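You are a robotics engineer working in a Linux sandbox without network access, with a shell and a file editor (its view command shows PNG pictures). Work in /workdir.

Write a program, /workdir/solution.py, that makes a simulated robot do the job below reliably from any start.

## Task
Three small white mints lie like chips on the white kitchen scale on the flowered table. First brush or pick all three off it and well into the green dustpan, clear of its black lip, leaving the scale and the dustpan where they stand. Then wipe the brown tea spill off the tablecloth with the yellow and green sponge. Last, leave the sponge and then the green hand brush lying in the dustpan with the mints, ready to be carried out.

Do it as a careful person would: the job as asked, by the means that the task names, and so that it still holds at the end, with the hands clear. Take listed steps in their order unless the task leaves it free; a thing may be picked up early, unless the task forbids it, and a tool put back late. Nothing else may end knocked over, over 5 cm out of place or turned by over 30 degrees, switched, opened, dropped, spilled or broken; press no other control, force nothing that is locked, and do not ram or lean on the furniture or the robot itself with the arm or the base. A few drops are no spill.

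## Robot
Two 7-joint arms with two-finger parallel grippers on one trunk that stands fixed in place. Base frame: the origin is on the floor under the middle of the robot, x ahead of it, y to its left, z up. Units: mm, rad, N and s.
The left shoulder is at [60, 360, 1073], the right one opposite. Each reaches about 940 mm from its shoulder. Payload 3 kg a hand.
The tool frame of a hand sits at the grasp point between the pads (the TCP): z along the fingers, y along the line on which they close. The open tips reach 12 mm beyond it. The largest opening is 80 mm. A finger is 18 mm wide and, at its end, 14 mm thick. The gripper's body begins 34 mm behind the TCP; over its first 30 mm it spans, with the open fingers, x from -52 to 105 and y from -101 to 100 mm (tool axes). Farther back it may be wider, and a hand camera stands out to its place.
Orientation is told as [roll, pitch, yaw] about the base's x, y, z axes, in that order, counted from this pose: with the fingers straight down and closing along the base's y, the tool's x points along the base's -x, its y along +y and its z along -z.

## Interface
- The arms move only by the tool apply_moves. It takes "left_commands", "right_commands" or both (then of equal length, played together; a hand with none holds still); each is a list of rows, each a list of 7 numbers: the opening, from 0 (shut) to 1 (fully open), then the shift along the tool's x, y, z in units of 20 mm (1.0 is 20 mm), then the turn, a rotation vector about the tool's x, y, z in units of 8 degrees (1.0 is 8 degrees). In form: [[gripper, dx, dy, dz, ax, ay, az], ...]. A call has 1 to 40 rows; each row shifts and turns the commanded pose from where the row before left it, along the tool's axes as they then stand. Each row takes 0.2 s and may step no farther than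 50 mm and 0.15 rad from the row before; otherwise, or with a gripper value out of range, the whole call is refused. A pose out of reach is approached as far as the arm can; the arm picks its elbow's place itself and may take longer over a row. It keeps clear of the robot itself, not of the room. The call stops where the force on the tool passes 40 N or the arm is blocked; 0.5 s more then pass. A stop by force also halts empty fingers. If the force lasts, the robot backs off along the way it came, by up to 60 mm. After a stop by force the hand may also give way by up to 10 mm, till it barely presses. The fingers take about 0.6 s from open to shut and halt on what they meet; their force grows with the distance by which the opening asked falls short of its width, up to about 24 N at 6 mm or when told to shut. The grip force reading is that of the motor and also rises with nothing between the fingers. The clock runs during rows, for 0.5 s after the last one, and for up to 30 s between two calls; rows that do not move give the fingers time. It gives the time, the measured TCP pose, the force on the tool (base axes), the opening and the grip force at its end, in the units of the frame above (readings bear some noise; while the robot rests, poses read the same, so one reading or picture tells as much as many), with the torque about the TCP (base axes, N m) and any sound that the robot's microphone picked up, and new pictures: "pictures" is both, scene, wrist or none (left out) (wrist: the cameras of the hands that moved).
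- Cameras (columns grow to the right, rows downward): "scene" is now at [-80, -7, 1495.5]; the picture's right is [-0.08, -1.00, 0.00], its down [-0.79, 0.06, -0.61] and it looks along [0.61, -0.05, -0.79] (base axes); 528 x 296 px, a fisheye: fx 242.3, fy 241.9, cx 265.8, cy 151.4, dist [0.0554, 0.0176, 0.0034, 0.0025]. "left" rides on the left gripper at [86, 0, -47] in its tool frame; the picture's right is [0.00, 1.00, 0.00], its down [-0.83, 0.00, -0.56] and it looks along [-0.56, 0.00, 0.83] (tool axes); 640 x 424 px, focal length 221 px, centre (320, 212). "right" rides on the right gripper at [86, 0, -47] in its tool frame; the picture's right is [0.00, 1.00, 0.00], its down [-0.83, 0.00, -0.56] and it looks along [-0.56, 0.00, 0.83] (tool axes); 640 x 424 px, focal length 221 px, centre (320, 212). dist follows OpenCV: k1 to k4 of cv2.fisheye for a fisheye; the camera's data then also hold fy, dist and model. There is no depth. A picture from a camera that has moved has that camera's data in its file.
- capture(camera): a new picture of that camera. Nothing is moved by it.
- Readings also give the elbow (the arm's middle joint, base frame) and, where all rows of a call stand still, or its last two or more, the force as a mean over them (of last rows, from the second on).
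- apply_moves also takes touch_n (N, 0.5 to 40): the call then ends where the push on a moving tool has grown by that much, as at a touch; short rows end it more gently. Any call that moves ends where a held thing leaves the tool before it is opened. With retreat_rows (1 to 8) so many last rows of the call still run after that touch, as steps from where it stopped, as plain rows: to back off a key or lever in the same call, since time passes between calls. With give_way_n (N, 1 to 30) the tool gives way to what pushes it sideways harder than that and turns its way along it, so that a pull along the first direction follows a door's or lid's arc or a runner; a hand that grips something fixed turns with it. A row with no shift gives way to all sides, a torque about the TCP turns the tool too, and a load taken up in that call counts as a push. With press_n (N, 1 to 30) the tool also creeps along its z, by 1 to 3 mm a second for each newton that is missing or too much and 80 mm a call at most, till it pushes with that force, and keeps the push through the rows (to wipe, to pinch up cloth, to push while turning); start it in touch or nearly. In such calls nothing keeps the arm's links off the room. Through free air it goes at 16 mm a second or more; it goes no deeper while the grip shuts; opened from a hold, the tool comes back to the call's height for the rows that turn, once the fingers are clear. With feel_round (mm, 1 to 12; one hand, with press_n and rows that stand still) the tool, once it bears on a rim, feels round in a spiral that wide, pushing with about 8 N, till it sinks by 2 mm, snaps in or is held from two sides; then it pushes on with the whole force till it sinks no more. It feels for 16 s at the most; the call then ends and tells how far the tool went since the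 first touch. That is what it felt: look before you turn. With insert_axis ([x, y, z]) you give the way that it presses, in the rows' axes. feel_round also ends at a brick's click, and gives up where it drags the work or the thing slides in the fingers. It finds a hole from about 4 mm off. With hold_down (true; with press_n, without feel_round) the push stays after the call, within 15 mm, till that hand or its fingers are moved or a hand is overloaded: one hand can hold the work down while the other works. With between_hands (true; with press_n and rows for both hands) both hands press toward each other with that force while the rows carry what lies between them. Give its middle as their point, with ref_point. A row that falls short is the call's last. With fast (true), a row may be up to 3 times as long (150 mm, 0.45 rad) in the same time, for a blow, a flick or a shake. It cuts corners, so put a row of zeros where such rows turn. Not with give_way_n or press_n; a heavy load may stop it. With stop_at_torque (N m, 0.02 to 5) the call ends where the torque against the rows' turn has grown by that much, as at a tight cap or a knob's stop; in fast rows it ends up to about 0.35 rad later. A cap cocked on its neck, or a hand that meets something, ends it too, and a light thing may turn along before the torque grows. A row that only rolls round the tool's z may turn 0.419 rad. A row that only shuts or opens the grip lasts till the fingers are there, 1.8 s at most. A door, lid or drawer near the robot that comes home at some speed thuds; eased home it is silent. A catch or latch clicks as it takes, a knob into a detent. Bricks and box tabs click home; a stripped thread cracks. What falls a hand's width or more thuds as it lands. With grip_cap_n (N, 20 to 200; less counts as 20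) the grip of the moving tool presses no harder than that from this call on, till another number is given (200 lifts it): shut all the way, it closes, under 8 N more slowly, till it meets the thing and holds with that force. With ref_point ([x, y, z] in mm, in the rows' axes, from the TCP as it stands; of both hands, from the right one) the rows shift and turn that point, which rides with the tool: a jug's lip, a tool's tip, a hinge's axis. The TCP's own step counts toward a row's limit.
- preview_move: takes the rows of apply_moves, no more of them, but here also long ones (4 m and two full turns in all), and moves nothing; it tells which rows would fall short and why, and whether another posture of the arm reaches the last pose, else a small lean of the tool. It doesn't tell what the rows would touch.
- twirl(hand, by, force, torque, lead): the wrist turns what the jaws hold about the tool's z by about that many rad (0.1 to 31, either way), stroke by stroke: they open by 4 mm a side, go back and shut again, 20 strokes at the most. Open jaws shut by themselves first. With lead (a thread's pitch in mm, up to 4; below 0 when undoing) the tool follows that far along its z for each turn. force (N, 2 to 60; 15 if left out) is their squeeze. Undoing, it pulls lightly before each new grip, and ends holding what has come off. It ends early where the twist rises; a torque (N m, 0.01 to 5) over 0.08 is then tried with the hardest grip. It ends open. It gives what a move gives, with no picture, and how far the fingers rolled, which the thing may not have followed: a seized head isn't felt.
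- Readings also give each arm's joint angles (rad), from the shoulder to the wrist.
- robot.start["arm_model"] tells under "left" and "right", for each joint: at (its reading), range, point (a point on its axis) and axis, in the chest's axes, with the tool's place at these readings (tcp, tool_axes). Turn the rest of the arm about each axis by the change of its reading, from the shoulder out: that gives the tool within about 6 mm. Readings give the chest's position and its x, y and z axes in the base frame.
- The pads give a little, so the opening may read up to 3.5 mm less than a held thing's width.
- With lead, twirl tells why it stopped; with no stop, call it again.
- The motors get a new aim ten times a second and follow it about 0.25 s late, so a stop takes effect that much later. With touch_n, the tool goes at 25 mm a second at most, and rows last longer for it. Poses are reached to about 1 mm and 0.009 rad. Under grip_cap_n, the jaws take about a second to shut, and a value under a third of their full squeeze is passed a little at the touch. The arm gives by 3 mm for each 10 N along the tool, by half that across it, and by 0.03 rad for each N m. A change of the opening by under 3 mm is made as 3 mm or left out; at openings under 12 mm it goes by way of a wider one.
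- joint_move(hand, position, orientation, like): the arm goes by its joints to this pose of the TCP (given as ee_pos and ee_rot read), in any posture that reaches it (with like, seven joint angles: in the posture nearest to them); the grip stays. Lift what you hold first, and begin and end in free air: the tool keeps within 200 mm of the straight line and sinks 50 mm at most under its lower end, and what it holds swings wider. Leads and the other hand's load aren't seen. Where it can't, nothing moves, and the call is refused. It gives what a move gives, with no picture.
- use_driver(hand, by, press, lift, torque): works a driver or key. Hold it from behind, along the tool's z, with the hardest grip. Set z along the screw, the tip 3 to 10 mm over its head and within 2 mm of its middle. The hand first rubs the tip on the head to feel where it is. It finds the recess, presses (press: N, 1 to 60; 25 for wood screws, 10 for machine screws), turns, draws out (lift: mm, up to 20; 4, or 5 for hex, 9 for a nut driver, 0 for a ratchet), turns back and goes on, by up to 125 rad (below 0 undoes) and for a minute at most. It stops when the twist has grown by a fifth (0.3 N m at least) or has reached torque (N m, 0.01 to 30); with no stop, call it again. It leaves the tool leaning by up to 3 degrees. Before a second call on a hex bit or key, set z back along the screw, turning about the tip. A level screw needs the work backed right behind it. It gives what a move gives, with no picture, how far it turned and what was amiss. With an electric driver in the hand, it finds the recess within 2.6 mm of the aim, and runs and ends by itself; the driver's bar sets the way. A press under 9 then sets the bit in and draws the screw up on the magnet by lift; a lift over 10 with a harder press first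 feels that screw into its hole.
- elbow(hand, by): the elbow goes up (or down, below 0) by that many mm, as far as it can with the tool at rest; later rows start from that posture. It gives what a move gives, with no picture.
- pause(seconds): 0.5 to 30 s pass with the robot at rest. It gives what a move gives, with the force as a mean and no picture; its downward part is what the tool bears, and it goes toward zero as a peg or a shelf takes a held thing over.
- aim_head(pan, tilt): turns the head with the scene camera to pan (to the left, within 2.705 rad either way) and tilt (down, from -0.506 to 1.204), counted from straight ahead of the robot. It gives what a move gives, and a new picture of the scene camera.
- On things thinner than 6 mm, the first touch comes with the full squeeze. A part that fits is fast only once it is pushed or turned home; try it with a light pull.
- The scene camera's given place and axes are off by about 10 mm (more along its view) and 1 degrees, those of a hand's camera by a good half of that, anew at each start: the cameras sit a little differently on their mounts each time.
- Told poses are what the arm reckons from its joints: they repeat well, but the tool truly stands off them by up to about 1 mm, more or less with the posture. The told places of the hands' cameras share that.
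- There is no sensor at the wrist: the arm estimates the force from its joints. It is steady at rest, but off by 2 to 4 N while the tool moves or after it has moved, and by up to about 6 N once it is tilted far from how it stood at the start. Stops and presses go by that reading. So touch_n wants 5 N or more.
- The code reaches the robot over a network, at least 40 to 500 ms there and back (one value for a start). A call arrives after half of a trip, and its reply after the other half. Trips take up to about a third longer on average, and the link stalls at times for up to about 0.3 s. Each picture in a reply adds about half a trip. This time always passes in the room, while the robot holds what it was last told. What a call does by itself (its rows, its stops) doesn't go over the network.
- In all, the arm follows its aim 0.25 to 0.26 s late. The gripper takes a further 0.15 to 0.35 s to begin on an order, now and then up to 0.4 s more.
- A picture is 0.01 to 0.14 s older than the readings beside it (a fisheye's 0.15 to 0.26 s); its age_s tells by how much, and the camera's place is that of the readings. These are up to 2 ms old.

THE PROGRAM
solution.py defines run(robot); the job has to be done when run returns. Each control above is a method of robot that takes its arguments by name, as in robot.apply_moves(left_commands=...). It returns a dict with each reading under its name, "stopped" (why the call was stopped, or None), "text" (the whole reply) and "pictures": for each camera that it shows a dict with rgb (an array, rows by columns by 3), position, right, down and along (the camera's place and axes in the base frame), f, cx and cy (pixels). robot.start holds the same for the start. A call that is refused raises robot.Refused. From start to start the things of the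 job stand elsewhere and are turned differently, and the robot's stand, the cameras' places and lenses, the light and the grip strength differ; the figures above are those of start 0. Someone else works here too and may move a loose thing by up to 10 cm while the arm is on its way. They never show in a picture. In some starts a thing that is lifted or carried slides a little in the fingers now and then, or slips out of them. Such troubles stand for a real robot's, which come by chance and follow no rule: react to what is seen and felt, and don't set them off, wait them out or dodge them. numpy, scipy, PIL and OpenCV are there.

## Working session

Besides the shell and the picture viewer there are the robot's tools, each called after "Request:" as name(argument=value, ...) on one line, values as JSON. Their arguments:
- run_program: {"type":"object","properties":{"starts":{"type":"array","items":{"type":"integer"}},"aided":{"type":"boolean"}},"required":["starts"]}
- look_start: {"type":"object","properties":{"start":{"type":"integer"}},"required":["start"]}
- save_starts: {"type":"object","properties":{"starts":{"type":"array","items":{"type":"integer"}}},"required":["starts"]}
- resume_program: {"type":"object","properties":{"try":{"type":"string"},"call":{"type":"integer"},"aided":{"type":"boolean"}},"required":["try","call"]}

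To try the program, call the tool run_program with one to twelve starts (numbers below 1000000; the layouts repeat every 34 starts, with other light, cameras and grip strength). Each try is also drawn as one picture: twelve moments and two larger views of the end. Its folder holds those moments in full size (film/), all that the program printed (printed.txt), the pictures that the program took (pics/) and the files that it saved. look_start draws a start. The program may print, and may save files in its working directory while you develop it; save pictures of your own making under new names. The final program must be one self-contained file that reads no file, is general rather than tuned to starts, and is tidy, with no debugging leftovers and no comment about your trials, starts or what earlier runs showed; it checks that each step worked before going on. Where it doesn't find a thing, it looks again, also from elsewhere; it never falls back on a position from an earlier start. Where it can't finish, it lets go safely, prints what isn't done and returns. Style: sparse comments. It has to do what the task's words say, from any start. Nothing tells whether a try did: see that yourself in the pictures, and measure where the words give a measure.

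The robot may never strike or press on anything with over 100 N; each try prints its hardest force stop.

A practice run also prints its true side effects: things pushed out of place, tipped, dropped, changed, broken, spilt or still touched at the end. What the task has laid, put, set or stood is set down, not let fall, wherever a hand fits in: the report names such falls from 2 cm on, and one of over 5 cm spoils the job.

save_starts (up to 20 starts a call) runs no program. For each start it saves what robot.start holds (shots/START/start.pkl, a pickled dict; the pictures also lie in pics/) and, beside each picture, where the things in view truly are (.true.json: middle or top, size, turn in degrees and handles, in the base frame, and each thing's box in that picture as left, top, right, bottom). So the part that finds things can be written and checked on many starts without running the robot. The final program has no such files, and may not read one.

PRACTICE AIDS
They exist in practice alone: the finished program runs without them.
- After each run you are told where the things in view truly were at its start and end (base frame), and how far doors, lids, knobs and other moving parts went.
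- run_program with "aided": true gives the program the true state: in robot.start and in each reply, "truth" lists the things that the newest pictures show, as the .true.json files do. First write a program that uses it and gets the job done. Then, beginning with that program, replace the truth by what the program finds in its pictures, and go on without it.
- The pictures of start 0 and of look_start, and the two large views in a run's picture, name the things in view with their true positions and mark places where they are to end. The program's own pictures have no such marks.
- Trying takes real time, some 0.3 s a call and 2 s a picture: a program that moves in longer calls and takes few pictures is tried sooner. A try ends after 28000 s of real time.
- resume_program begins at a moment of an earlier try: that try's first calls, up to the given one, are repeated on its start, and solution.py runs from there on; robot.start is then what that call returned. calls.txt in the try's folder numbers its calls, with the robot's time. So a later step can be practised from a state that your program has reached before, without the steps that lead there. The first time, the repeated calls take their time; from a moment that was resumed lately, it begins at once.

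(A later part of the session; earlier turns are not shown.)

```bash
cd /workdir && cat src/b_see.py
```

```text
def ramp(value, low, high):
    return np.clip((value - low) / (high - low), 0.0, 1.0)


def grid(centre, half, step, z):
    """Points of a level plane; rows run along x and columns along y."""
    hx, hy = np.broadcast_to(half, 2)
    xs = centre[0] + step * np.arange(-int(hx / step), int(hx / step) + 1)
    ys = centre[1] + step * np.arange(-int(hy / step), int(hy / step) + 1)
    return np.stack(np.broadcast_arrays(xs[:, None], ys[None, :], float(z)), -1)


class View:
    """A hand camera's picture as colour maps that can be read at points in space."""

    def __init__(self, arm, picture):
        self.arm, self.hand = arm, arm.pose
        self.focal, self.centre = picture["f"], np.array([picture["cx"], picture["cy"]])
        self.told_at = np.array(picture["position"])
        self.told_axes = np.stack([picture["right"], picture["down"], picture["along"]], 1)
        self.logs = np.log(cv2.GaussianBlur(picture["rgb"].astype(np.float32), (0, 0), 0.7) + 4.0)
        self.open = np.zeros(self.logs.shape[:2], np.float32)
        self.open[2:int(self.centre[1] + 0.27 * self.focal), 2:-2] = 1.0
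        if arm.load:
            hidden = self.pixels(arm.load.placed(arm.pose).corners(12.0)).clip(-2000, 2000).astype(np.int32)
            cv2.fillConvexPoly(self.open, cv2.convexHull(hidden), 0.0)
        self.maps = self.develop()

    def develop(self):
        r, g, b = self.logs.transpose(2, 0, 1)
        red, blue = np.stack([r - g, b - g]) - np.float32(self.arm.cast)[:, None, None]
        pink = ramp(red, 0.22, 0.32) * ramp(blue, -0.08, 0.02)
        cloth = (pink * self.open > 0.5) & (red > 0.5)
        light = g - np.median(g[cloth] if cloth.sum() > 500 else g)
        brown = 0.15 * red - blue
        brown -= np.median(brown[cloth] if cloth.sum() > 500 else brown)
        grey = ramp(np.abs(red), 0.22, 0.1) * ramp(np.abs(blue), 0.25, 0.15)
        return {
            "light": light, "red": red, "blue": blue, "pink": pink, "brown": brown, "grey": grey,
            "green": ramp(red, 0.02, -0.14) * ramp(blue, -0.04, -0.14),
            "yellow": ramp(red, -0.1, 0.0) * ramp(red, 0.55, 0.45) * ramp(blue, -0.4, -0.55),
            "white": grey * ramp(light, 0.35, 0.7),
            "pure": ramp(np.abs(red), 0.12, 0.06) * ramp(blue, -0.2, -0.12) * ramp(light, 0.25, 0.4),
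            "straw": ramp(red, -0.06, 0.0) * ramp(blue, -0.1, -0.18) * ramp(blue, -0.6, -0.5),
            "black": grey * ramp(light, 0.5, 0.2),
            "solid": 1.0 - ramp(red, 0.0, 0.08) * ramp(blue, -0.16, -0.08) * ramp(light, -0.9, -0.6),
        }

    def frame(self, mount=None):
        mount = self.arm.mount if mount is None else mount
        axes = self.told_axes @ Rotation.from_rotvec(mount[3:] / 300.0).as_matrix()
        return self.told_at + self.told_axes @ mount[:3], axes

    def pixels(self, points):
        at, axes = self.frame()
        local = (points - at) @ axes
        return self.centre + self.focal * local[..., :2] / np.maximum(local[..., 2:], 1e-3)

    def ground(self, pixels, z, mount=None):
        at, axes = self.frame(mount)
        rays = np.c_[(pixels - self.centre) / self.focal, np.ones(len(pixels))] @ axes.T
        return at + rays * (z - at[2]) / rays[:, 2:]

    def read(self, name, points):
        """The map at a 2-D array of points, NaN where they are out of sight."""
        pixels = np.clip(self.pixels(points), -9.0, 9999.0).astype(np.float32)
        seen = cv2.remap(self.open, pixels, None, cv2.INTER_NEAREST) > 0.5
        return np.where(seen, cv2.remap(self.maps[name], pixels, None, cv2.INTER_LINEAR), np.nan)


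def match_cloth(views, z, search):
    """Pixel pairs at which two views show the same patch of the cloth's pattern."""
    plane, half = grid((650.0, 0.0), (330.0, 600.0), 1.5, z), 12
    window, margin = (2 * half + 1,) * 2, half + search
    images, usable = [], []
    for view in views:
        light = view.read("light", plane)
        images.append(np.exp(np.nan_to_num(light)))
        pink = cv2.blur(np.nan_to_num(view.read("pink", plane)), window)
        usable.append((cv2.blur(np.float32(np.isnan(light)), window) < 1e-3) & (pink > 0.25) & (pink < 0.85))
    pairs = []
    for a, b in itertools.combinations(range(len(views)), 2):
        both = (usable[a] & usable[b])[margin:-margin:16, margin:-margin:16]
        found = []
        for i, j in np.argwhere(both) * 16 + margin:
            fit = cv2.matchTemplate(images[b][i - margin:i + margin + 1, j - margin:j + margin + 1],
                                    images[a][i - half:i + half + 1, j - half:j + half + 1], cv2.TM_CCOEFF_NORMED)
            u, v = np.unravel_index(fit.argmax(), fit.shape)
            if fit[u, v] > 0.88 and 0 < min(u, v) and max(u, v) < 2 * search:
                shift = np.r_[summit(fit, u, v) - search, 0.0]
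                found.append((plane[i, j], plane[i, j] + 1.5 * shift))
        if found:
            first, second = np.swapaxes(found, 0, 1)
            pairs.append((views[a], views[a].pixels(first), views[b], views[b].pixels(second)))
    return pairs


def summit(image, i, j):
    """The place of a peak between the pixels."""
    lines = image[i - 1:i + 2, j], image[i, j - 1:j + 2]
    return np.array([i, j]) + [(a - c) / min(2.0 * (a - 2.0 * b + c), -1e-9) for a, b, c in lines]


def calibrate(arms, views, z):
    """Correct the cameras' mounts so that all views agree on the cloth; returns the table's height."""
    def misfit(x, pairs):
        mounts = dict(zip(arms, x[1:].reshape(-1, 6)))
        gaps = [(a.ground(p, x[0], mounts[a.arm]) - b.ground(q, x[0], mounts[b.arm]))[:, :2].ravel()
                for a, p, b, q in pairs]
        return np.concatenate(gaps + [0.02 * x[1:]])

    for search in (14, 4):
        pairs = match_cloth(views, z, search)
        if sum(len(pair[1]) for pair in pairs) < 60:
            return None
        guess = np.concatenate([[z]] + [arm.mount for arm in arms])
        x = least_squares(misfit, guess, args=(pairs,), loss="cauchy").x
        z = float(x[0])
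        for arm, mount in zip(arms, x[1:].reshape(-1, 6)):
            arm.mount = mount
    return z


def balance(arms, views, scale):
    """Take the cameras' colour casts from the white scale."""
    top = scale.world(grid((0.0, 0.0), (70.0, 60.0), 4.0, 18.0))
    for arm in arms:
        tints = np.array([[view.read(name, top) for view in views if view.arm is arm] for name in ("red", "blue")])
        if np.isfinite(tints[0]).sum() > 100:
            arm.cast += np.nanmedian(tints.reshape(2, -1), axis=1) - (0.0, -0.02)
    for view in views:
        view.maps = view.develop()


def hull(views, name, plane, pick=np.fmin):
    """A colour map on a plane as all views show it (or, with np.fmax, as any does)."""
    return pick.reduce([view.read(name, plane) for view in views])


def layer(name, z, *areas, pick=np.fmin):
    """Probes on one level. An area is (weight, x0, x1, y0, y1) and covers those before it."""
    points = grid((1.0, 1.0), 240.0, 2.0, 0.0).reshape(-1, 3)[:, :2]
    weights = np.zeros(len(points))
    for weight, x0, x1, y0, y1 in areas:
        weights[np.all((points > (x0, y0)) & (points < (x1, y1)), 1)] = weight
    return name, z, pick, points[weights != 0], weights[weights != 0]


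@dataclass(frozen=True, eq=False)
class Shape:
    """How a thing looks (layers) and the room it takes (boxes: x0, x1, y0, y1, bottom, top at x0, top at x1)."""
    name: str
    layers: tuple
    boxes: tuple
    period: int = 360
    loose: float = OPEN
    least: float = 0.62


MINT = Shape("mint", (), ((-7, 7, -7, 7, 0, 6, 6),), loose=26.0)
SCALE = Shape("scale", (
    layer("white", 18, (-2, -120, 120, -94, 94), (1, -110, 110, -84, 84), (-3, 78, 94, 48, 62)),
), ((-110, 110, -85, 85, 0, 18, 18), (74, 98, 43, 67, 18, 22, 22)))
PAN = Shape("dustpan", (
    layer("black", 2, (-1, 156, 224, -130, 130), (1, 168, 214, -120, 120)),
    layer("green", 3, (0.2, 10, 166, -114, 114), (-0.3, 170, 214, -120, 120)),
    layer("green", 47, (-1, -14, 50, -134, 134), (1, -2, 50, -122, 122), (0, -14, 0, -16, 16)),
    layer("green", 57, (-1, -136, -14, -20, 20), (1, -126, -14, -10, 10)),
), ((0, 213, -122, 122, 0, 3, 3), (-3, 13, -123, 123, 0, 47, 47), (-130, 6, -12, 12, 35, 65, 53),
    (0, 50, 119, 123, 0, 47, 47), (50, 200, 119, 123, 0, 47, 3),
    (0, 50, -123, -119, 0, 47, 47), (50, 200, -123, -119, 0, 47, 3)))
SPONGE = Shape("sponge", (
    layer("green", 31, (-1, -56, 56, -42, 42), (1, -44, 44, -30, 30)),
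), ((-45, 45, -30, 30, 0, 32, 32),), period=180, loose=74.0)
BRUSH = Shape("brush", (
    layer("green", 54, (-1, -20, 152, -28, 28), (1, -20, 142, -18, 18)),
    layer("green", 68, (-0.8, -152, -24, -20, 20), (1.5, -140, -24, -10, 10)),
    layer("solid", 20, (0.5, -6, 130, -14, 14), (-0.3, -140, -30, -14, 14)),
), ((-20, 142, -19, 19, 0, 63, 61), (-142, -20, -11, 11, 53, 78, 70)), loose=54.0)

# Green on green, the sponge and the brush are known by what slanted views show of their sides.
SPONGE_SIDES = replace(SPONGE, layers=(
    layer("yellow", 13, (-0.3, -70, 70, -55, 55), (0, -55, 55, -40, 40), (1, -48, 48, -33, 33), (0, -42, 42, -27, 27),
          pick=np.fmax),), least=0.5)
BRISTLES = replace(BRUSH, layers=(
    layer("straw", 15, (-0.3, -40, 162, -50, 50), (0, -24, 146, -34, 34), (1, -4, 126, -14, 14), pick=np.fmax),
    layer("green", 68, (0.3, -140, -24, -10, 10))), least=0.78)


@dataclass(frozen=True, eq=False)
class Thing:
    shape: Shape
    at: np.ndarray
    yaw: float
    score: float = 1.0

    def world(self, points):
        return np.asarray(points, float) @ turn(self.yaw).T + self.at

    def local(self, points):
        return (points - self.at) @ turn(self.yaw)

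    def corners(self, margin):
        return self.world([corner for x0, x1, y0, y1, bottom, *tops in self.shape.boxes for corner in itertools.product(
            (x0 - margin, x1 + margin), (y0 - margin, y1 + margin), (bottom, max(tops)))])

    def underside(self):
        return self.world(np.concatenate([outline(x0, x1, y0 * part, y1 * part, z)
                                          for x0, x1, y0, y1, z, *_ in self.shape.boxes for part in (0.3, 1.0)]))

    def top(self, points, margin=0.0):
        """The thing's height at these points when it is widened by the margin."""
        x, y, _ = self.local(points).T
        top = np.full(len(points), -np.inf)
        for x0, x1, y0, y1, _, z0, z1 in self.shape.boxes:
            inside = (x > x0 - margin) & (x < x1 + margin) & (y > y0 - margin) & (y < y1 + margin)
            top = np.where(inside, np.maximum(top, np.interp(x, (x0, x1), (z0, z1))), top)
        return top + self.at[2]

    def distance(self, points, floor):
        """The points' distance from those parts of the thing that rise above the floor."""
        x, y, z = self.local(points).T
        distance = np.full(len(points), np.inf)
        for x0, x1, y0, y1, _, z0, z1 in self.shape.boxes:
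            if self.at[2] + max(z0, z1) > floor:
                aside = np.hypot(x - x.clip(x0, x1), y - y.clip(y0, y1))
                above = z - np.interp(x, (x0, x1), (z0, z1))
                distance = np.minimum(distance, np.hypot(aside, above.clip(0.0)))
        return distance


@dataclass(frozen=True)
class Load:
    """A thing as it was grasped, with the hand's pose at that time."""
    thing: Thing
    grasp: Pose

    def placed(self, pose):
        spin = pose.yaw - self.grasp.yaw
        return replace(self.thing, at=pose.at + turn(spin) @ (self.thing.at - self.grasp.at), yaw=self.thing.yaw + spin)

    def poses(self, at, yaw):
        """The hand poses, whole turns apart, that put the thing there."""
        spins = wrap(yaw - self.thing.yaw) + np.array([-360.0, 0.0, 360.0])
        at = at + turn(spins[0]) @ (self.grasp.at - self.thing.at)
        return [Pose(at, self.grasp.yaw + spin, self.grasp.pitch) for spin in spins]


def fit(shape, views, centre, half):
    """The best place for the shape within `half` of the centre; its score is 1 for a perfect match."""
    def evidence(middle, reach, step):
        planes = [grid(middle, reach, step, centre[2] + z) for _, z, *_ in shape.layers]
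        images = [np.nan_to_num(2.0 * hull(views, name, plane, pick) - 1.0)
                  for (name, _, pick, *_), plane in zip(shape.layers, planes)]
        return planes[0], images

    size = max(np.linalg.norm(points, axis=1).max() for *_, points, _ in shape.layers)
    rim = int(size / 4.0) + 1
    plane, images = evidence(centre, np.add(half, 4.0 * rim), 4.0)
    best = (-np.inf,)
    for yaw in range(0, shape.period, 4):
        total = 0.0
        for image, (*_, points, weights) in zip(images, shape.layers):
            kernel = np.zeros((2 * rim + 1,) * 2, np.float32)
            np.add.at(kernel, tuple(np.rint(points @ turn(yaw)[:2, :2].T / 4.0).astype(int).T + rim), weights)
            total = total + cv2.matchTemplate(image, kernel, cv2.TM_CCORR)
        i, j = np.unravel_index(total.argmax(), total.shape)
        best = max(best, (total[i, j], *plane[i + rim, j + rim, :2], yaw))

    plane, sharp = evidence(best[1:3], size + 15.0, 1.0)
    soft = [cv2.GaussianBlur(image, (0, 0), 2.0) for image in sharp]

    def score(change, images):
        x, y, yaw = change + best[1:]
        return sum(weights @ ndimage.map_coordinates(
            image, (points @ turn(yaw)[:2, :2].T + (x, y) - plane[0, 0, :2]).T, order=1)
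            for image, (*_, points, weights) in zip(images, shape.layers))

    change = minimize(lambda c: -score(c, soft), np.zeros(3), method="Nelder-Mead",
                      options={"initial_simplex": 3.0 * np.eye(4)[:, :3] - 0.75, "xatol": 0.1, "fatol": 1.0}).x
    x, y, yaw = change + best[1:]
    whole = sum(np.abs(weights).sum() for *_, weights in shape.layers)
    return Thing(shape, np.array([x, y, centre[2]]), wrap(yaw), score(change, sharp) / whole)


def rim_contrast(view, plane):
    """How much brighter a mint-sized disc is than its rim, in 12 directions from the least to the most."""
    light = view.read("light", plane)
    contrast = []
    for angle in range(0, 360, 30):
        way = turn(angle)[1::-1, 0]
        inner, outer = (cv2.warpAffine(light, np.c_[np.eye(2), radius * way], light.shape[::-1], borderValue=np.nan)
                        for radius in (4.5, 8.0))
        contrast.append(np.clip(inner - outer, -0.08, 0.2))
    return np.sort(np.nan_to_num(contrast), axis=0)


def peaks(image, plane, least):
    """The plane's points at which the image peaks above `least`, the highest first, with their values."""
    places = np.argwhere(((image == ndimage.maximum_filter(image, 15)) & (image > least))[1:-1, 1:-1]) + 1
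    found = [(plane[0, 0] + np.r_[summit(image, i, j), 0.0], float(image[i, j])) for i, j in places]
    return sorted(found, key=lambda peak: -peak[1])


def heights(things, plane, table, margin=0.0):
    """The height of the table and of what stands on it, at the plane's points."""
    tops = [thing.top(plane.reshape(-1, 3), margin) for thing in things]
    return np.max([np.full(plane[..., 0].size, table), *tops], axis=0).reshape(plane.shape[:2])


def in_sight(view, things, plane):
    """Which of the plane's points no thing hides from the view."""
    ray = view.frame()[0] - plane
    ray /= ray[..., 2:]
    return np.all([heights(things, plane + z * ray, 0.0, 4.0) < plane[..., 2] + z for z in (6, 12, 25, 45, 60)], 0)


def find_mints(views, things, table, centre, half):
    """White discs that two views agree on, on the table and on the flat tops of things, the clearest first."""
    support = heights(things, grid(centre, half, 1.0, table), table)
    mints = []
    for level, colour, least in ((0, "pure", 0.125), (3, "grey", 0.11), (18, "grey", 0.07), (32, "pure", 0.125)):
        plane = grid(centre, half, 1.0, table + level + 6.0)
        here = np.abs(support - table - level) < 1.0
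        if here.any():
            scores = [rim_contrast(view, plane)[:4].mean(0) * cv2.blur(np.nan_to_num(view.read(colour, plane)), (7, 7))
                      for view in views]
            agreed = np.sort(scores, axis=0)[-2] * here
            mints += [Thing(MINT, at - 6.0 * UP, 0.0, score) for at, score in peaks(agreed, plane, least)]
    mints.sort(key=lambda mint: -mint.score)
    return [mint for k, mint in enumerate(mints) if all(apart(mint.at, other.at) > 11.0 for other in mints[:k])]


def mint_gone(mint, view, things):
    """Whether the view shows the mint's place without the mint."""
    plane = grid(mint.at, 10.0, 1.0, mint.at[2] + 6.0)
    return in_sight(view, things, plane)[5:-5, 5:-5].all() and rim_contrast(view, plane)[-4, 9:12, 9:12].max() < 0.08


def tea_map(views, things, plane):
    """How brown the bare cloth is, NaN where it is hidden or out of sight."""
    bare = heights(things, plane, 0.0, 6.0) < plane[..., 2]
    maps = [np.where(bare & in_sight(view, things, plane), view.read("brown", plane), np.nan) for view in views]
    return np.ma.median(np.ma.masked_invalid(maps), axis=0).filled(np.nan)


def find_spill(views, things, table):
    """The points of the largest patch of browned cloth that has clean cloth round it."""
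    plane = grid(MIDDLE, (240.0, 420.0), 3.0, table)
    brown = tea_map(views, things, plane)
    pink = np.nan_to_num(hull(views, "pink", plane, np.fmax))
    red = np.nan_to_num(hull(views, "red", plane, np.fmax))
    labels, count = ndimage.label(ndimage.binary_opening(brown > 0.12, iterations=2))
    best, spill = 120.0, None
    for patch in (labels == k for k in range(1, count + 1)):
        rim = ndimage.binary_dilation(patch, iterations=5) & ~ndimage.binary_dilation(patch, iterations=2)
        clean = np.mean(np.abs(brown[rim]) < 0.08) * ramp(pink[rim].mean(), 0.1, 0.4)
        weight = clean ** 2 * np.sum((np.abs(brown[patch] - 0.28) < 0.12) & (np.abs(red[patch] - 0.7) < 0.25))
        if weight > best:
            best, spill = weight, plane[patch]
    return spill


def still_there(thing, view):
    """Whether the view shows something other than cloth where the thing's top should be."""
    x0, x1, y0, y1, _, z, _ = thing.shape.boxes[0]
    top = grid(((x0 + x1) / 2, 0.0), (0.42 * (x1 - x0), 0.38 * (y1 - y0)), 2.0, 0.9 * z)
    solid = view.read("solid", thing.world(top))
    return np.sum(solid < 0.3) <= 0.06 * np.isfinite(solid).sum()
```

```bash
cd /workdir && cat src/c_job.py
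```

```text
# Directions (yaw from the arm's bearing, pitch) from which things are looked at, in turn.
SIGHTS = ((0, 28), (-80, 14), (100, 22), (40, 0), (160, 20), (-40, 24), (70, 8))
SLANTS = ((-80, -10), (0, -10), (80, -10), (160, -10))
# Ways to pinch a mint: the hand's pitch, and the mint's place along the fingertips' edge.
STANCES = ((0, 0), (8, 0), (-8, 0), (0, 4), (0, -4), (16, -4), (26, -5))
SPONGE_PLACE = (121.0, -56.0, 76.0)
BRUSH_PLACE = (74.0, 32.0, -104.0)


def swept(poses, gap, load):
    """For each pose, the points of the hand and of its load that could meet something."""
    points = np.array([pose.world(hand_points(gap)) for pose in poses])
    return np.concatenate([points, [load.placed(pose).underside() for pose in poses]], 1) if load else points


def pinches(arm, places, stances):
    """(pose, cost) options that stand the fingertips on one of the (point, cost) places."""
    easy, options = arm.bearing(places[0][0]) - 45.0 * arm.side, []
    for swing, (pitch, along) in itertools.product(range(-160, 161, 8), stances):
        tips = Pose(np.zeros(3), easy + swing, pitch).world(np.array([(x, 0.0, TIP) for x in (along, -9.0, 9.0)]))
        offset, extra = np.r_[tips[0, :2], tips[:, 2].min()], 0.004 * abs(swing) + 0.3 * abs(pitch) + 0.8 * abs(along)
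        options += [(Pose(at - offset, easy + swing, pitch), cost + extra) for at, cost in places]
    return options


def terraces(need):
    """Heights at or above those needed that rise and then fall in a few clear steps."""
    def falling(part):
        ahead = np.maximum.accumulate(part[::-1])[::-1]
        return list(itertools.accumulate(ahead, lambda z, lower: lower if lower < z - 12.0 else z))

    peak = np.argmax(need)
    return np.array(falling(need[peak::-1])[:0:-1] + falling(need[peak:]))


class Job:
    def __init__(self, robot):
        self.robot = robot
        self.left, self.right = Arm(robot, "left"), Arm(robot, "right")
        self.arm = self.left
        self.table = MIDDLE[2]
        self.sights = itertools.cycle(SIGHTS)
        self.things = {}
        self.mints, self.misses, self.last_mint = [], [], None
        self.spill = self.tea = None

    # Moving

    def obstacles(self):
        return [*self.things.values(), *self.mints]

    def room(self, poses, gap, floor, load=None):
        """For each pose, the clearance of the hand and its load from all that rises above the floor."""
        points = swept(poses, gap, load)
        distances = [thing.distance(points.reshape(-1, 3), floor + 1.0) for thing in self.obstacles()]
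        return np.min(distances, axis=0).reshape(len(poses), -1).min(1)

    def choose(self, arm, options, gap, floor, load=None, enough=12.0):
        """Of (pose, cost) options, the reachable pose with the most clearance for its cost."""
        best, merit = None, -np.inf
        for pose, cost in sorted(options, key=lambda option: option[1]):
            if enough - cost <= merit:
                break
            if arm.slack(pose) > 6.0 and arm.slack(pose.raised(70.0)) > 6.0:
                room = min(self.room([pose], gap, floor, load)[0], enough)
                if room > 2.0 and room - cost > merit:
                    best, merit = pose, room - cost
        return best

    def go(self, goal, **options):
        """Move straight to the goal, minding the load; returns why the hand stopped short, or None."""
        arm = self.arm
        for _ in range(8):
            stopped = arm.move(goal, **options)
            shifted = "left the tool" in (stopped or "")
            if shifted:
                arm.send([arm.still] * 5)
            if arm.load and not arm.holding():
                raise Setback(f"the {arm.load.thing.shape.name} slipped out")
            if not shifted:
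                break
        return stopped

    def route(self, goal):
        """The corners of a way to the goal over whatever stands between; a load is kept as low as that allows."""
        arm, start = self.arm, self.arm.pose
        count = int(apart(start.at, goal.at) / 10.0 + abs(goal.yaw - start.yaw) / 5.0) + 2
        way = [start.toward(goal, t).level(0.0) for t in np.linspace(0.0, 1.0, count)]
        points = swept(way, arm.opening, arm.load)
        need = (heights(self.obstacles(), points, self.table + 16.0, 12.0) - points[..., 2]).max(1) + 6.0
        need = ndimage.maximum_filter1d(need, 3).clip(min(start.at[2], goal.at[2]))
        if not arm.load:
            z = max(need.max(), self.table + 110.0)
            return [pose.level(z) for pose in (start, goal) if pose.at[2] < z] + [goal]
        z = terraces(need)
        steps = [way[k + (z[k + 1] < z[k])].level(level) for k in np.flatnonzero(np.diff(z)) for level in z[k:k + 2]]
        return [start.level(z[0]), *steps, goal.level(z[-1]), goal]

    def travel(self, goal):
        arm = self.arm
        for corner in self.route(goal):
            if not arm.arrived(corner, 2.0) and self.go(corner, step=24.0 if arm.load else 40.0):
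                raise Setback(f"the {arm.name} hand met something on its way")

    def lower(self, goal, early, force=6.0):
        """Go straight down to the goal or to a touch, which must not come more than `early` above it."""
        arm = self.arm
        near = goal.raised(early + 8.0)
        if arm.arrived(near, 3.0) or not self.go(near, step=4.0, touch_n=force + 2.0):
            self.go(goal, step=1.5, touch_n=force)
        if arm.pose.at[2] > goal.at[2] + early or apart(arm.pose.at, goal.at) > 5.0:
            raise Setback(f"the {arm.name} hand did not get down")

    def rise(self, by):
        self.arm.move(self.arm.pose.raised(by), step=15.0)

    def park(self, arm):
        rest = Pose(np.array([350.0, arm.side * 500.0, 1080.0]), 0.0)
        if not arm.arrived(rest, 20.0):
            arm.move(arm.pose.level(max(arm.pose.at[2], self.table + 190.0)), rest)

    def use(self, arm):
        self.park(self.right if arm is self.left else self.left)
        self.arm = arm

    def release(self, z):
        """Open the hand, and take its load to be below it, at this height."""
        arm = self.arm
        thing, held = arm.load.placed(arm.pose), arm.holding()
        thing, arm.load = replace(thing, at=np.array([*thing.at[:2], z])), None
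        arm.grip(thing.shape.loose)
        if thing.shape is not MINT:
            self.things[thing.shape.name] = thing
        elif held:
            self.mints.append(thing)
        else:
            self.last_mint = thing.at
        self.rise(60.0)

    def put_back(self):
        load = self.arm.load
        self.travel(load.grasp.raised(40.0))
        self.go(load.grasp.raised(-3.0), step=2.0, touch_n=8.0)
        self.release(load.thing.at[2])

    # Looking

    def observe(self, target, count, height, sights=None):
        """Views of the target; unless they are given, their directions differ from call to call."""
        arm, views = self.arm, []
        sights = [(arm.bearing(target) - arm.side * yaw, pitch)
                  for yaw, pitch in itertools.islice(sights or self.sights, count)]
        sights.sort(reverse=bool(arm.pose.yaw > np.mean(sights, axis=0)[0]))
        for yaw, pitch in sights:
            self.travel(arm.viewpoint(target, yaw, pitch, self.table + height))
            views.append(arm.look())
        return views

    def sweep(self, height):
        views = []
        for arm, y in ((self.left, 130.0), (self.right, -190.0)):
            self.use(arm)
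            views += self.observe(np.array([610.0, y, self.table]), 4, height)
        return views

    def survey(self):
        views = []
        for height in (260.0, 310.0, 220.0):
            views += self.sweep(height)
            table = calibrate((self.left, self.right), views, self.table)
            if table is None:
                continue
            self.table = table
            if all([self.recognise(shape, views) for shape in (SCALE, PAN, SPONGE, BRUSH)]):
                self.spill = self.tea = find_spill(views, self.things.values(), table)
                if self.spill is not None:
                    return
        missing = {"scale", "dustpan", "sponge", "brush"} - set(self.things)
        raise GiveUp(f"cannot find the {', '.join(missing) or 'tea'}")

    def recognise(self, shape, views, centre=MIDDLE, half=(280.0, 460.0)):
        found = fit(shape, views, np.array([*centre[:2], self.table]), half)
        if found.score > shape.least:
            self.things[shape.name] = found
        return found.score > shape.least

    def locate(self, shape, sides):
        """Find a thing afresh: where it was last seen, else anywhere on the table."""
        last, arm = self.things[shape.name].at, self.arm
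        if not (self.recognise(shape, self.observe(last, 3, 220.0))
                or self.recognise(sides, self.observe(last, 4, 190.0, SLANTS))
                or self.recognise(shape, self.sweep(280.0))):
            raise Setback(f"cannot see the {shape.name}")
        self.use(arm)
        return self.things[shape.name]

    def look_for_mints(self, centre, half=135.0):
        seen = find_mints(self.observe(centre, 3, 170.0), self.things.values(), self.table, centre, half)
        seen = [mint for mint in seen if sum(apart(mint.at, miss) < 5.0 for miss in self.misses) < 3]
        elsewhere = [mint for mint in self.mints if np.abs(mint.at - centre)[:2].max() > half - 5.0]
        self.mints = (elsewhere + [mint for mint in seen if all(apart(mint.at, m.at) > 11.0 for m in elsewhere)])[:3]

    # The mints

    def in_pan(self, x, y, yaw=0.0):
        """A place and yaw on the pan's floor: x from its back wall, y from its middle toward the robot's side."""
        pan = self.things["dustpan"]
        side = np.sign(pan.local(np.zeros(3))[1])
        return pan.world((x, side * y, 3.0)), pan.yaw + side * yaw

    def spare(self, at):
        """The point's distance from where the sponge and the brush's head will lie."""
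        head = replace(BRUSH, boxes=BRUSH.boxes[:1])
        return min(Thing(shape, *self.in_pan(*place)).distance(at[None], 0.0)[0]
                   for shape, place in ((SPONGE, SPONGE_PLACE), (head, BRUSH_PLACE)))

    def binned(self, mint):
        x, y, z = self.things["dustpan"].local(mint.at)
        return 0.0 < x < 125.0 and abs(y) < 120.0 and z < 10.0 and self.spare(mint.at) > 6.0

    def mint_place(self, arm):
        """A pose that sets a mint into the pan's near back corner."""
        places = []
        for x, y in itertools.product(range(26, 101, 6), range(44, 105, 6)):
            at = self.in_pan(x, y)[0]
            spare = self.spare(at)
            if spare > 12.0 and all(apart(at, mint.at) > 19.0 for mint in self.mints):
                places.append((at + 3.5 * UP, 0.03 * x + 0.3 * max(32.0 - spare, 0.0)))
        return self.choose(arm, pinches(arm, places, STANCES[:3]), 26.0, self.table + 3.0, enough=6.0) if places else None

    def pick_mint(self, mint):
        self.mints.remove(mint)
        self.last_mint = mint.at
        for arm, opening in itertools.product((self.right, self.left), (36.0, 26.0)):
            grasp = self.choose(arm, pinches(arm, [(mint.at + 3.3 * UP, 0.0)], STANCES), opening, mint.at[2])
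            if grasp and self.mint_place(arm):
                break
        else:
            raise GiveUp("a mint lies where the hands cannot get at it")
        self.use(arm)
        arm.opening = opening
        self.misses.append(mint.at)
        self.travel(grasp.raised(38.0))
        if mint_gone(mint, arm.look(), self.things.values()):
            raise Setback("the mint is no longer there")
        self.lower(grasp.raised(-4.0), 4.5)
        arm.grip(0.0)
        if not 2.5 < arm.gap < 14.0:
            arm.grip(opening)
            raise Setback("the fingers missed the mint")
        self.misses.pop()
        arm.load = Load(mint, arm.pose)

    def put_mint(self):
        goal = self.mint_place(self.arm)
        self.travel(goal.raised(14.0))
        self.lower(goal, 6.0)
        self.release(self.table + 3.0)

    def search_mints(self):
        """Look in the likely places, then all over the work area, until three mints are known."""
        scale, pan = self.things["scale"].at, self.in_pan(100.0, 0.0)[0]
        last = scale if self.last_mint is None else self.last_mint
        likely = [last, scale, pan] if apart(last, scale) > 60.0 else [scale, pan]
        area = [(scale + pan) / 2 + (x, y, 0.0) for x in (-60.0, 130.0) for y in (-300.0, -100.0, 100.0, 300.0)]
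        for centre in likely + sorted(area, key=lambda centre: apart(centre, last)):
            if len(self.mints) == 3:
                return
            self.use(self.left if centre[1] > 60.0 else self.right)
            self.look_for_mints(centre)
        if len(self.mints) < 3:
            raise Setback("cannot find all three mints")

    def clear_mints(self):
        for _ in range(8):
            self.search_mints()
            strays = [mint for mint in self.mints if not self.binned(mint)]
            if strays:
                self.pick_mint(min(strays, key=lambda mint: apart(mint.at, self.things["dustpan"].at)))
                self.put_mint()
            else:
                self.use(self.left)
                self.look_for_mints(self.in_pan(80.0, 0.0)[0])
                if sum(map(self.binned, self.mints)) == 3:
                    return
        raise Setback("not all mints are seen in the dustpan")

    # The sponge and the brush

    def grasp(self, thing, options, opening, closed):
        arm = self.arm
        options = [(pose, cost + abs(pose.yaw + 30.0) / 100.0) for pose, cost in options]
        pose = self.choose(arm, options, opening, thing.at[2])
        if pose is None:
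            raise GiveUp(f"the {thing.shape.name} lies where the hand cannot get at it")
        arm.opening = opening
        self.travel(pose.raised(60.0))
        if not still_there(thing, arm.look()):
            raise Setback(f"the {thing.shape.name} has moved")
        self.lower(pose, 4.0)
        arm.grip(closed, 40.0)
        # The pads draw the thing into line with the hand.
        pose = arm.pose
        yaw = thing.yaw + wrap(2.0 * (pose.yaw - thing.yaw)) / 2.0
        at = pose.level(thing.at[2]).at - turn(yaw) @ (thing.local(pose.at)[0], 0.0, 0.0)
        arm.load = Load(replace(self.things.pop(thing.shape.name), at=at, yaw=yaw), pose)
        if not arm.holding():
            raise Setback(f"the fingers missed the {thing.shape.name}")

    def take_sponge(self):
        if not self.arm.load:
            self.use(self.left)
            sponge = self.locate(SPONGE, SPONGE_SIDES)
            options = [(Pose(sponge.world((x, 0.0, z)), sponge.yaw + spin + twist), 0.2 * (abs(x) + abs(twist)) + 1.5 * (z - 26))
                       for x in range(-18, 19, 6) for z in (26, 30, 34)
                       for spin in range(-360, 361, 180) for twist in range(-15, 16, 5)]
            self.grasp(sponge, options, OPEN, 40.0)

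    def strokes_along(self, tea, yaw, broadside):
        """Parallel strokes, clear of all things, that rub the most of the tea; and the share that they miss."""
        arm, frame = self.arm, Thing(SPONGE, tea.mean(0), yaw)
        length, width = (30.0, 45.0) if broadside else (45.0, 30.0)
        u, v, _ = frame.local(tea).T
        along, strokes = np.arange(u.min() - 24.0, u.max() + 25.0, 8.0), []
        for lane in np.arange(v.min() - 8.0, v.max() + 9.0, 6.0):
            places = frame.world([(x, lane, -3.0) for x in along])
            poses = [max(arm.load.poses(at, yaw + 90.0 * broadside), key=arm.slack) for at in places]
            free = np.array([arm.slack(pose) > 8.0 for pose in poses])
            if free.any():
                free &= self.room(poses, arm.opening, self.table, arm.load) > 6.0
            for (run,) in ndimage.find_objects(ndimage.label(free)[0]):
                first, last = along[run][[0, -1]]
                rubbed = ramp(np.minimum(last, u + length) - np.maximum(first, u - length), 2.0, 25.0)
                strokes.append((poses[run][0], poses[run][-1], rubbed * ramp(width - np.abs(v - lane), 1.0, 7.0)))
        chosen, wet = [], np.ones(len(tea))
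        while strokes and len(chosen) < 3:
            start, end, rubbed = strokes.pop(np.argmax([np.minimum(wet, stroke[2]).sum() for stroke in strokes]))
            if np.minimum(wet, rubbed).mean() < 0.002:
                break
            chosen.append((start, end))
            wet = (wet - rubbed).clip(0.0)
        return chosen, wet.mean()

    def plan_strokes(self, tea):
        plans = [self.strokes_along(tea, yaw, broadside) for yaw in range(0, 360, 15) for broadside in (False, True)]
        costs = [missed + sum(0.005 + abs(start.yaw - self.arm.pose.yaw) / 2e4 for start, _ in strokes)
                 for strokes, missed in plans]
        return plans[np.argmin(costs)][0]

    def tea_left(self):
        """The points of the spill and its surroundings that are still brown."""
        middle = self.spill.mean(0)
        plane = grid(middle, np.abs(self.spill - middle)[:, :2].max(0) + 25.0, 2.0, self.table)
        wetted = tuple(np.rint((self.spill - plane[0, 0])[:, :2].T / 2.0).astype(int))
        views = []
        for _ in range(5):
            views += self.observe(middle, 1, 125.0)
            brown = tea_map(views, self.things.values(), plane)
            if len(views) > 1 and np.isnan(brown[wetted]).mean() < 0.01:
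                return plane[ndimage.binary_opening(brown > 0.1, np.ones((2, 2)))]
        raise Setback("cannot see the whole of the spill")

    def wipe(self):
        self.take_sponge()
        for _ in range(5):
            strokes = self.plan_strokes(self.tea)
            if not strokes:
                raise GiveUp("the sponge cannot get at the tea")
            for start, end in strokes:
                self.travel(start.raised(24.0))
                self.lower(start.raised(-5.0), 14.0)
                z = self.arm.pose.at[2] - 3.0
                start, end = start.level(z), end.level(z)
                if any(self.go(pose, step=10.0) for pose in (start, end, start, end, start)):
                    raise Setback("a stroke was stopped")
            self.tea = self.tea_left()
            if len(self.tea) < 5:
                return
        raise GiveUp("some tea does not come off")

    def set_down(self, place):
        """Set the load down in the pan, as near to its place as there is room."""
        arm, load = self.arm, self.arm.load
        options = [(pose, 0.25 * np.hypot(x, y) + 0.15 * abs(spin))
                   for x in range(-24, 25, 4) for y in range(-12, 25, 4) for spin in range(-16, 17, 4)
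                   for yaw in range(0, 360, load.thing.shape.period)
                   for pose in load.poses(*self.in_pan(*np.add(place, (x, y, yaw + spin))))]
        goal = self.choose(arm, options, load.thing.shape.loose, self.table + 3.0, load, 9.0)
        if goal is None:
            raise GiveUp(f"there is no room for the {load.thing.shape.name} in the dustpan")
        self.travel(goal.raised(16.0))
        self.lower(goal.raised(-8.0), 16.0, 8.0)
        self.release(self.table + 3.0)

    def over_pan(self, thing, margin=0.0):
        """Whether the middle of the thing's base is well within the pan's walls and lip, or nearly so."""
        x, y, _ = self.things["dustpan"].local(thing.world((np.mean(thing.shape.boxes[0][:2]), 0.0, 0.0)))
        return 25.0 - margin < x < 145.0 + margin and abs(y) < 90.0 + margin

    def seen_in_pan(self, sides):
        middle = self.in_pan(100.0, 0.0)[0]
        views = self.observe(middle, 4, 180.0, SLANTS)
        return self.recognise(sides, views, middle, 140.0) and self.over_pan(self.things[sides.name])

    def stow_sponge(self):
        self.take_sponge()
        self.set_down(SPONGE_PLACE)
        if not self.seen_in_pan(SPONGE_SIDES):
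            raise Setback("the sponge is not seen in the dustpan")

    def take_brush(self):
        self.use(self.left)
        brush = self.locate(BRUSH, BRUSH)
        options = [(Pose(brush.world((x, 0.0, 53.0)), brush.yaw + spin, pitch), 0.1 * abs(x - 35) + 0.2 * abs(pitch))
                   for x in range(5, 81, 10) for pitch in (0, -6, 6, -12, 12, 20) for spin in range(-360, 361, 180)]
        self.grasp(brush, options, 62.0, 0.0)

    def stow_brush(self):
        if self.over_pan(self.things["brush"], 40.0) and self.seen_in_pan(BRISTLES):
            return
        self.take_brush()
        self.set_down(BRUSH_PLACE)
        if not self.seen_in_pan(BRISTLES):
            raise Setback("the brush is not seen in the dustpan")

    # The whole job

    def recover(self):
        """Get the hand empty and clear, ready to look again."""
        arm = self.arm
        if arm.load and arm.holding():
            try:
                return self.put_back()
            except Setback:
                if arm.holding():
                    self.arm.move(arm.pose.level(self.table + TIP), step=2.0, touch_n=6.0)
        if arm.load:
            self.release(self.table)
        else:
            self.rise(40.0)

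    def attempt(self, step, tries):
        for _ in range(tries):
            try:
                return step()
            except Setback as setback:
                print(f"Setback: {setback}")
                self.recover()
        raise GiveUp("there were too many setbacks")

    def withdraw(self):
        if self.arm.load:
            self.recover()
        self.park(self.left)
        self.park(self.right)


def run(robot):
    job = Job(robot)
    steps = [("finding the things", job.survey, 2),
             ("putting the mints in the dustpan", job.clear_mints, 12),
             ("wiping up the tea", job.wipe, 6),
             ("leaving the sponge in the dustpan", job.stow_sponge, 6),
             ("leaving the brush in the dustpan", job.stow_brush, 6)]
    try:
        while steps:
            job.attempt(*steps[0][1:])
            print(f"Done: {steps.pop(0)[0]}")
    except (GiveUp, robot.Refused) as reason:
        print(f"Stopped, as {reason}. Not done: {'; '.join(name for name, *_ in steps)}.")
    job.withdraw()
```

```bash
cd /workdir && cat dev/hook.py dev/inject.py dev/h.py dev/t25.py dev/t18.py dev/sub.py; ls runs | tail -50
```

```text
# ---- dev hook ----
import pickle as _pk, time as _tm
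_DEV=dict(views=[],truth=None)
def _fmt(p): return '(%.0f %.0f %.1f) yaw %.0f pitch %.0f'%(*p.at,p.yaw,p.pitch)
def _tr(names=('mint','sponge','hand brush','dustpan')):
    T=_DEV['truth'] or []
    return [(t['name'][:6],t['centre'],t.get('yaw'),t.get('tilt')) for t in T if t['name'] in names]
_send=Arm.send
def _s(self,rows,**o):
    t=_tm.time(); r=_send(self,rows,**o); d=self.reading
    print('  %6.1f %s %d rows %s -> %s gap %.1f gf %.1f F %s %s [%.0fs]'%(d['time'],self.name[0],len(rows),o or '',_fmt(self.pose),self.gap,self.read('grip_force'),self.read('wrist_force'),('STOP '+r[:90]) if r else 'elb %.0f'%self.read('elbow')[2],_tm.time()-t))
    return r
Arm.send=_s
def _look(self):
    r=self.robot.capture(camera=self.name); pic=r['pictures'][self.name]
    _DEV['truth']=r.get('truth')
    ld=self.load and dict(shape=self.load.thing.shape.name,at=self.load.thing.at,yaw=self.load.thing.yaw,g=(self.load.grasp.at,self.load.grasp.yaw,self.load.grasp.pitch))
    _DEV['views'].append(dict(arm=self.name,pic=pic,gap=self.gap,at=self.pose.at,yaw=self.pose.yaw,axes=self.axes,truth=r.get('truth'),load=ld,mount=self.mount,tag=''))
    print('  look',len(_DEV['views'])-1,_tr())
    return View(self,pic)
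Arm.look=_look
def _wrapf(name,show):
    f=globals()[name]
    def g(*a,**k):
        t=_tm.time(); r=f(*a,**k); print(' *',name,show(r),'[%.1fs]'%(_tm.time()-t)); return r
    globals()[name]=g
_wrapf('fit',lambda r:(r.shape.name,r.at.round(1).tolist(),round(r.yaw,1),round(r.score,2)))
_wrapf('find_mints',lambda r:[(m.at.round(1).tolist(),round(m.score,3)) for m in r])
_wrapf('find_spill',lambda r:None if r is None else (len(r),r.min(0).round().tolist(),r.max(0).round().tolist()))
_wrapf('calibrate',lambda r:r)
_wrapf('still_there',lambda r:r)
_wrapf('mint_gone',lambda r:r)
def _wrapm(name,show):
    f=getattr(Job,name)
    def g(*a,**k):
        t=_tm.time(); r=f(*a,**k); print(' *',name,show(r),'[%.1fs]'%(_tm.time()-t)); return r
    setattr(Job,name,g)
_wrapm('plan_strokes',lambda r:[(_fmt(a),_fmt(b)) for a,b in r])
_wrapm('tea_left',len)
_ch=Job.choose
def _choose(self,arm,options,gap,floor,load=None,*a,**k):
    t=_tm.time(); r=_ch(self,arm,options,gap,floor,load,*a,**k)
    print(' * choose',arm.name,r and (_fmt(r),'room %.1f slack %.0f'%(self.room([r],gap,floor,load)[0],arm.slack(r))),'[%.1fs]'%(_tm.time()-t)); return r
Job.choose=_choose
_run=run
def run(robot):
    try: _run(robot)
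    finally:
        _pk.dump(_DEV['views'],open('views.pkl','wb')); _LOG.close()
import builtins as _bi
_LOG=open('log.txt','w')
def print(*a):
    _bi.print(*a,file=_LOG,flush=True)
    if not str(a[0]).startswith((' ','Done')): _bi.print(*a)

# ---- injected slips ----
_INJ=dict(rng=None,done={})
_WANT=dict(mint=1,sponge=1,brush=1)
_send2=Arm.send
def _s2(self,rows,**o):
    if _INJ['rng'] is None: _INJ['rng']=np.random.default_rng(int(abs(self.robot.start['left_ee_pos'][0])*10+abs(self.robot.start['right_ee_pos'][1])*1000))
    rng=_INJ['rng']; name=self.load and self.load.thing.shape.name
    if name and not o and len(rows)>5 and _INJ['done'].get(name,0)<_WANT[name] and self.pose.at[2]>self.load.grasp.at[2]+5 and rng.random()<0.6 and (name!='sponge' or _INJ.get('wiped')):
        _INJ['done'][name]=_INJ['done'].get(name,0)+1
        k=int(rng.integers(0,len(rows)-3)); op=self.load.thing.shape.loose/80
        new=[list(r) for r in rows[:k+4]]
        for r in new[k:]: r[0]=op
        print('INJECT',name,k,len(rows))
        _send2(self,new); _send2(self,[[op]+[0.]*6]*3); _send2(self,[self.still])
        return 'the held thing left the tool'
    return _send2(self,rows,**o)
Arm.send=_s2
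_w=Job.wipe
def _w2(self):
    _w(self); _INJ['wiped']=True
Job.wipe=_w2
import pickle,sys,time,os,numpy as np,cv2
src=open('/workdir/src/a_core.py').read()+open('/workdir/src/b_see.py').read()
exec(compile(src,'src','exec'))
RUNS=['006_start%d'%s for s in (1,4,5,6,10,11,12,13,16,34)]
class FA:
    def __init__(s,n): s.name=n; s.mount=np.zeros(6); s.load=None; s.cast=np.zeros(2)
def load(run,cal=True):
    S=pickle.load(open(f'/workdir/runs/{run}/views.pkl','rb'))
    A={n:FA(n) for n in ('left','right')}
    V=[]
    for d in S:
        a=A[d['arm']]; ax=d['axes']
        a.pose=Pose(np.array(d['at']),heading(ax[:,1])-90,float(np.degrees(np.arcsin(ax[2,0])))); a.gap=d['gap']; a.load=d.get('load')
        v=View(a,d['pic']); v.rgb=d['pic']['rgb']; v.truth=d.get('truth'); v.tag=d.get('tag'); V.append(v)
    z=750
    if cal:
        f=f'/workdir/runs/{run}/cal.pkl'
        if cal!='new' and os.path.exists(f): z,A['left'].mount,A['right'].mount=pickle.load(open(f,'rb'))
        else:
            z=calibrate(list(A.values()),[V[i] for i in (2,3,4,5,12,13,14,15)],750.)
            pickle.dump((z,A['left'].mount,A['right'].mount),open(f,'wb'))
    return V,z
def truth(V,name,upto=None):
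    out=None
    for v in V[:upto]:
        t=[t for t in v.truth if t['name']==name]
        if t and (name!='mint' or len(t)==3): out=t
    return out
def rgb_at(v,P):
    return cv2.remap(v.rgb,np.clip(v.pixels(P),-9,9999).astype(np.float32),None,cv2.INTER_LINEAR)[...,::-1]
def tile(rows,f='/workdir/dev/m.png',s=1):
    def c(a):
        a=np.nan_to_num(np.asarray(a))
        if a.dtype!=np.uint8: a=(np.clip(a,0,1)*255).astype(np.uint8)
        if a.ndim==2: a=np.dstack([a]*3)
        return np.pad(a,((1,1),(1,1),(0,0)),constant_values=128)
    R=[np.hstack([c(a) for a in r]) for r in rows]
    w=max(r.shape[1] for r in R)
    M=np.vstack([np.pad(r,((0,0),(0,w-r.shape[1]),(0,0))) for r in R])
    cv2.imwrite(f,cv2.resize(M,None,fx=s,fy=s,interpolation=cv2.INTER_AREA if s<1 else cv2.INTER_NEAREST))
SH={s.name:s for s in (MINT,SPONGE,BRUSH)}
class load2:
    def __init__(s,run,bal=True):
        s.S=pickle.load(open(f'/workdir/runs/{run}/views.pkl','rb')); s.A={n:FA(n) for n in ('left','right')}
        for d in s.S: s.A[d['arm']].mount=d['mount']
        s.T={}
        for d in s.S[:11]:
            for t in d['truth'] or []: s.T.setdefault(t['name'],t)
        s.scale=Thing(SCALE,np.array([*s.T['kitchen scale']['centre'][:2],750.]),0.)
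        s.pan=Thing(PAN,np.array([s.T['dustpan']['centre'][0],s.T['dustpan']['centre'][1]-42,750.]),90.)
        if bal: balance(list(s.A.values()),s[:8],s.scale)
    def __len__(s): return len(s.S)
    def __getitem__(s,i):
        if isinstance(i,slice): return [s[k] for k in range(len(s.S))[i]]
        d=s.S[i]; a=s.A[d['arm']]; ax=d['axes']
        a.pose=Pose(np.array(d['at']),d['yaw'],float(np.degrees(np.arcsin(ax[2,0])))); a.gap=d['gap']; l=d['load']
        a.load=l and Load(Thing(SH[l['shape']],l['at'],l['yaw']),Pose(*l['g']))
        v=View(a,d['pic']); v.rgb=d['pic']['rgb']; v.truth=d.get('truth'); v.load=a.load
        return v
# colour statistics of mint candidates on the cloth
import sys,glob,re,warnings; sys.path.insert(0,'dev'); warnings.simplefilter('ignore')
from h import *
from multiprocessing import Pool
def groups(V):
    I=[i for i,d in enumerate(V.S) if abs(d['at'][2]-920.5)<2.5 and not d['load']]
    G=[]; k=0
    while k+2<len(I):
        if I[k+2]-I[k]==2: G.append(I[k:k+3]); k+=3
        else: k+=1
    return G
def one(run):
    V=load2(run[5:]); out=[]
    for g in groups(V):
        vs=[V[i] for i in g]; T=[t for v in vs for t in v.truth]
        c=np.mean([v.ground(v.centre[None]+(0,-25),750.)[0] for v in vs],0)
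        th=[V.scale,V.pan]
        for t in T:
            if t['name']=='hand brush': b=Thing(BRUSH,np.array([*t['centre'][:2],750.]),t['yaw'])
        M=[t for t in T if t['name']=='mint']
        plane=grid(c,150.,1.,756.)
        free=heights(th,plane,750.)<751
        rc=[rim_contrast(v,plane)[:4].mean(0) for v in vs]
        F={n:[cv2.blur(np.nan_to_num(v.read(n,plane),nan=0.5 if n=='red' else 0),(5,5)) for v in vs] for n in ('red','blue','light','grey')}
        sc=np.sort([r*g_ for r,g_ in zip(rc,F['grey'])],0)[-2]*free
        for at,s in peaks(sc,plane,0.05):
            i,j=np.rint(at-plane[0,0])[:2].astype(int)
            m=[t for t in M if apart(t['centre'],at)<5]
            if m and m[0]['centre'][2]>760: continue
            out.append((run[5:],g[0],bool(m),m[0]['tilt'] if m else 0,at[:2].round().tolist(),s,[[r[i,j]]+[F[n][k][i,j] for n in ('red','blue','light')] for k,r in enumerate(rc)]))
    return out
if __name__=='__main__':
    with Pool(2) as p: A=sum(p.map(one,sorted(glob.glob('runs/01[345]*'))),[])
    pickle.dump(A,open('dev/cands.pkl','wb')); print(len(A),sum(a[2] for a in A))
import sys,glob; sys.path.insert(0,'dev')
from h import *
import collections
def things(V):
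    T={t['name']:t for v in V[:8] for t in v.truth}; c=T['dustpan']['centre']
    vs=V[:8]
    return [fit(s,vs,np.array([650,0,750.]),(280,460)) for s in (SCALE,PAN,SPONGE,BRUSH)]
tp=collections.defaultdict(list); fp=[]; miss=collections.Counter()
for run in sorted(glob.glob(sys.argv[1])):
    run=run.split('/')[1]; V=load2(run); th=things(V); pan=th[1]
    idx=[i for i,d in enumerate(V.S) if abs(d['at'][2]-920)<5 and not d['load']][:45]
    k=0
    while k+2<len(idx):
        if idx[k+2]!=idx[k]+2: k+=1; continue
        vs=[V[i] for i in idx[k:k+3]]; k+=3
        ctr=np.mean([v.ground(np.array([[320,212-221*np.tan(np.radians(12)) ]]),750.)[0] for v in vs],0)
        M={tuple(t['centre']) for v in vs for t in v.truth if t['name']=='mint'}
        F=find_mints(vs,th,750.,ctr,135.)
        for f in F:
            if any(apart(f.at,m)<4 for m in M): tp[round(f.at[2]-750)].append(f.score)
            else: fp.append((run[4:],idx[k-3],pan.local(f.at).round().tolist(),round(f.score,3)))
        for m in M:
            if np.abs(np.array(m[:2])-ctr[:2]).max()<120 and not any(apart(f.at,m)<4 for f in F): miss[(run[4:],m)]+=1
for k in tp: print(k,len(tp[k]),np.percentile(tp[k],[0,10,50]).round(3))
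print(len(fp),*fp[:25],sep='\n'); print(miss)
def sub(f,*pairs):
    f='/workdir/'+f
    s=open(f).read()
    for a,b in pairs:
        assert s.count(a)==1,(f,a,s.count(a))
        s=s.replace(a,b)
    open(f,'w').write(s)
def between(f,a,b,new):
    f='/workdir/'+f
    s=open(f).read(); i=s.index(a); j=s.index(b,i) if b else len(s)
    open(f,'w').write(s[:i]+new+s[j:])
012_start7
013_start0
013_start11
013_start13
013_start3
013_start4
013_start5
013_start6
013_start9
014_start34
014_start35
014_start36
014_start37
014_start38
014_start39
014_start40
014_start41
015_start35
015_start41
015_start42
015_start43
015_start44
015_start45
015_start46
015_start47
015_start48
015_start49
015_start50
015_start51
016_start11
016_start35
016_start41
016_start68
016_start69
016_start70
016_start71
016_start72
016_start73
016_start74
016_start75
016_start77
017_start35
017_start41
017_start68
017_start70
017_start71
017_start72
017_start74
017_start77
018_start0
```

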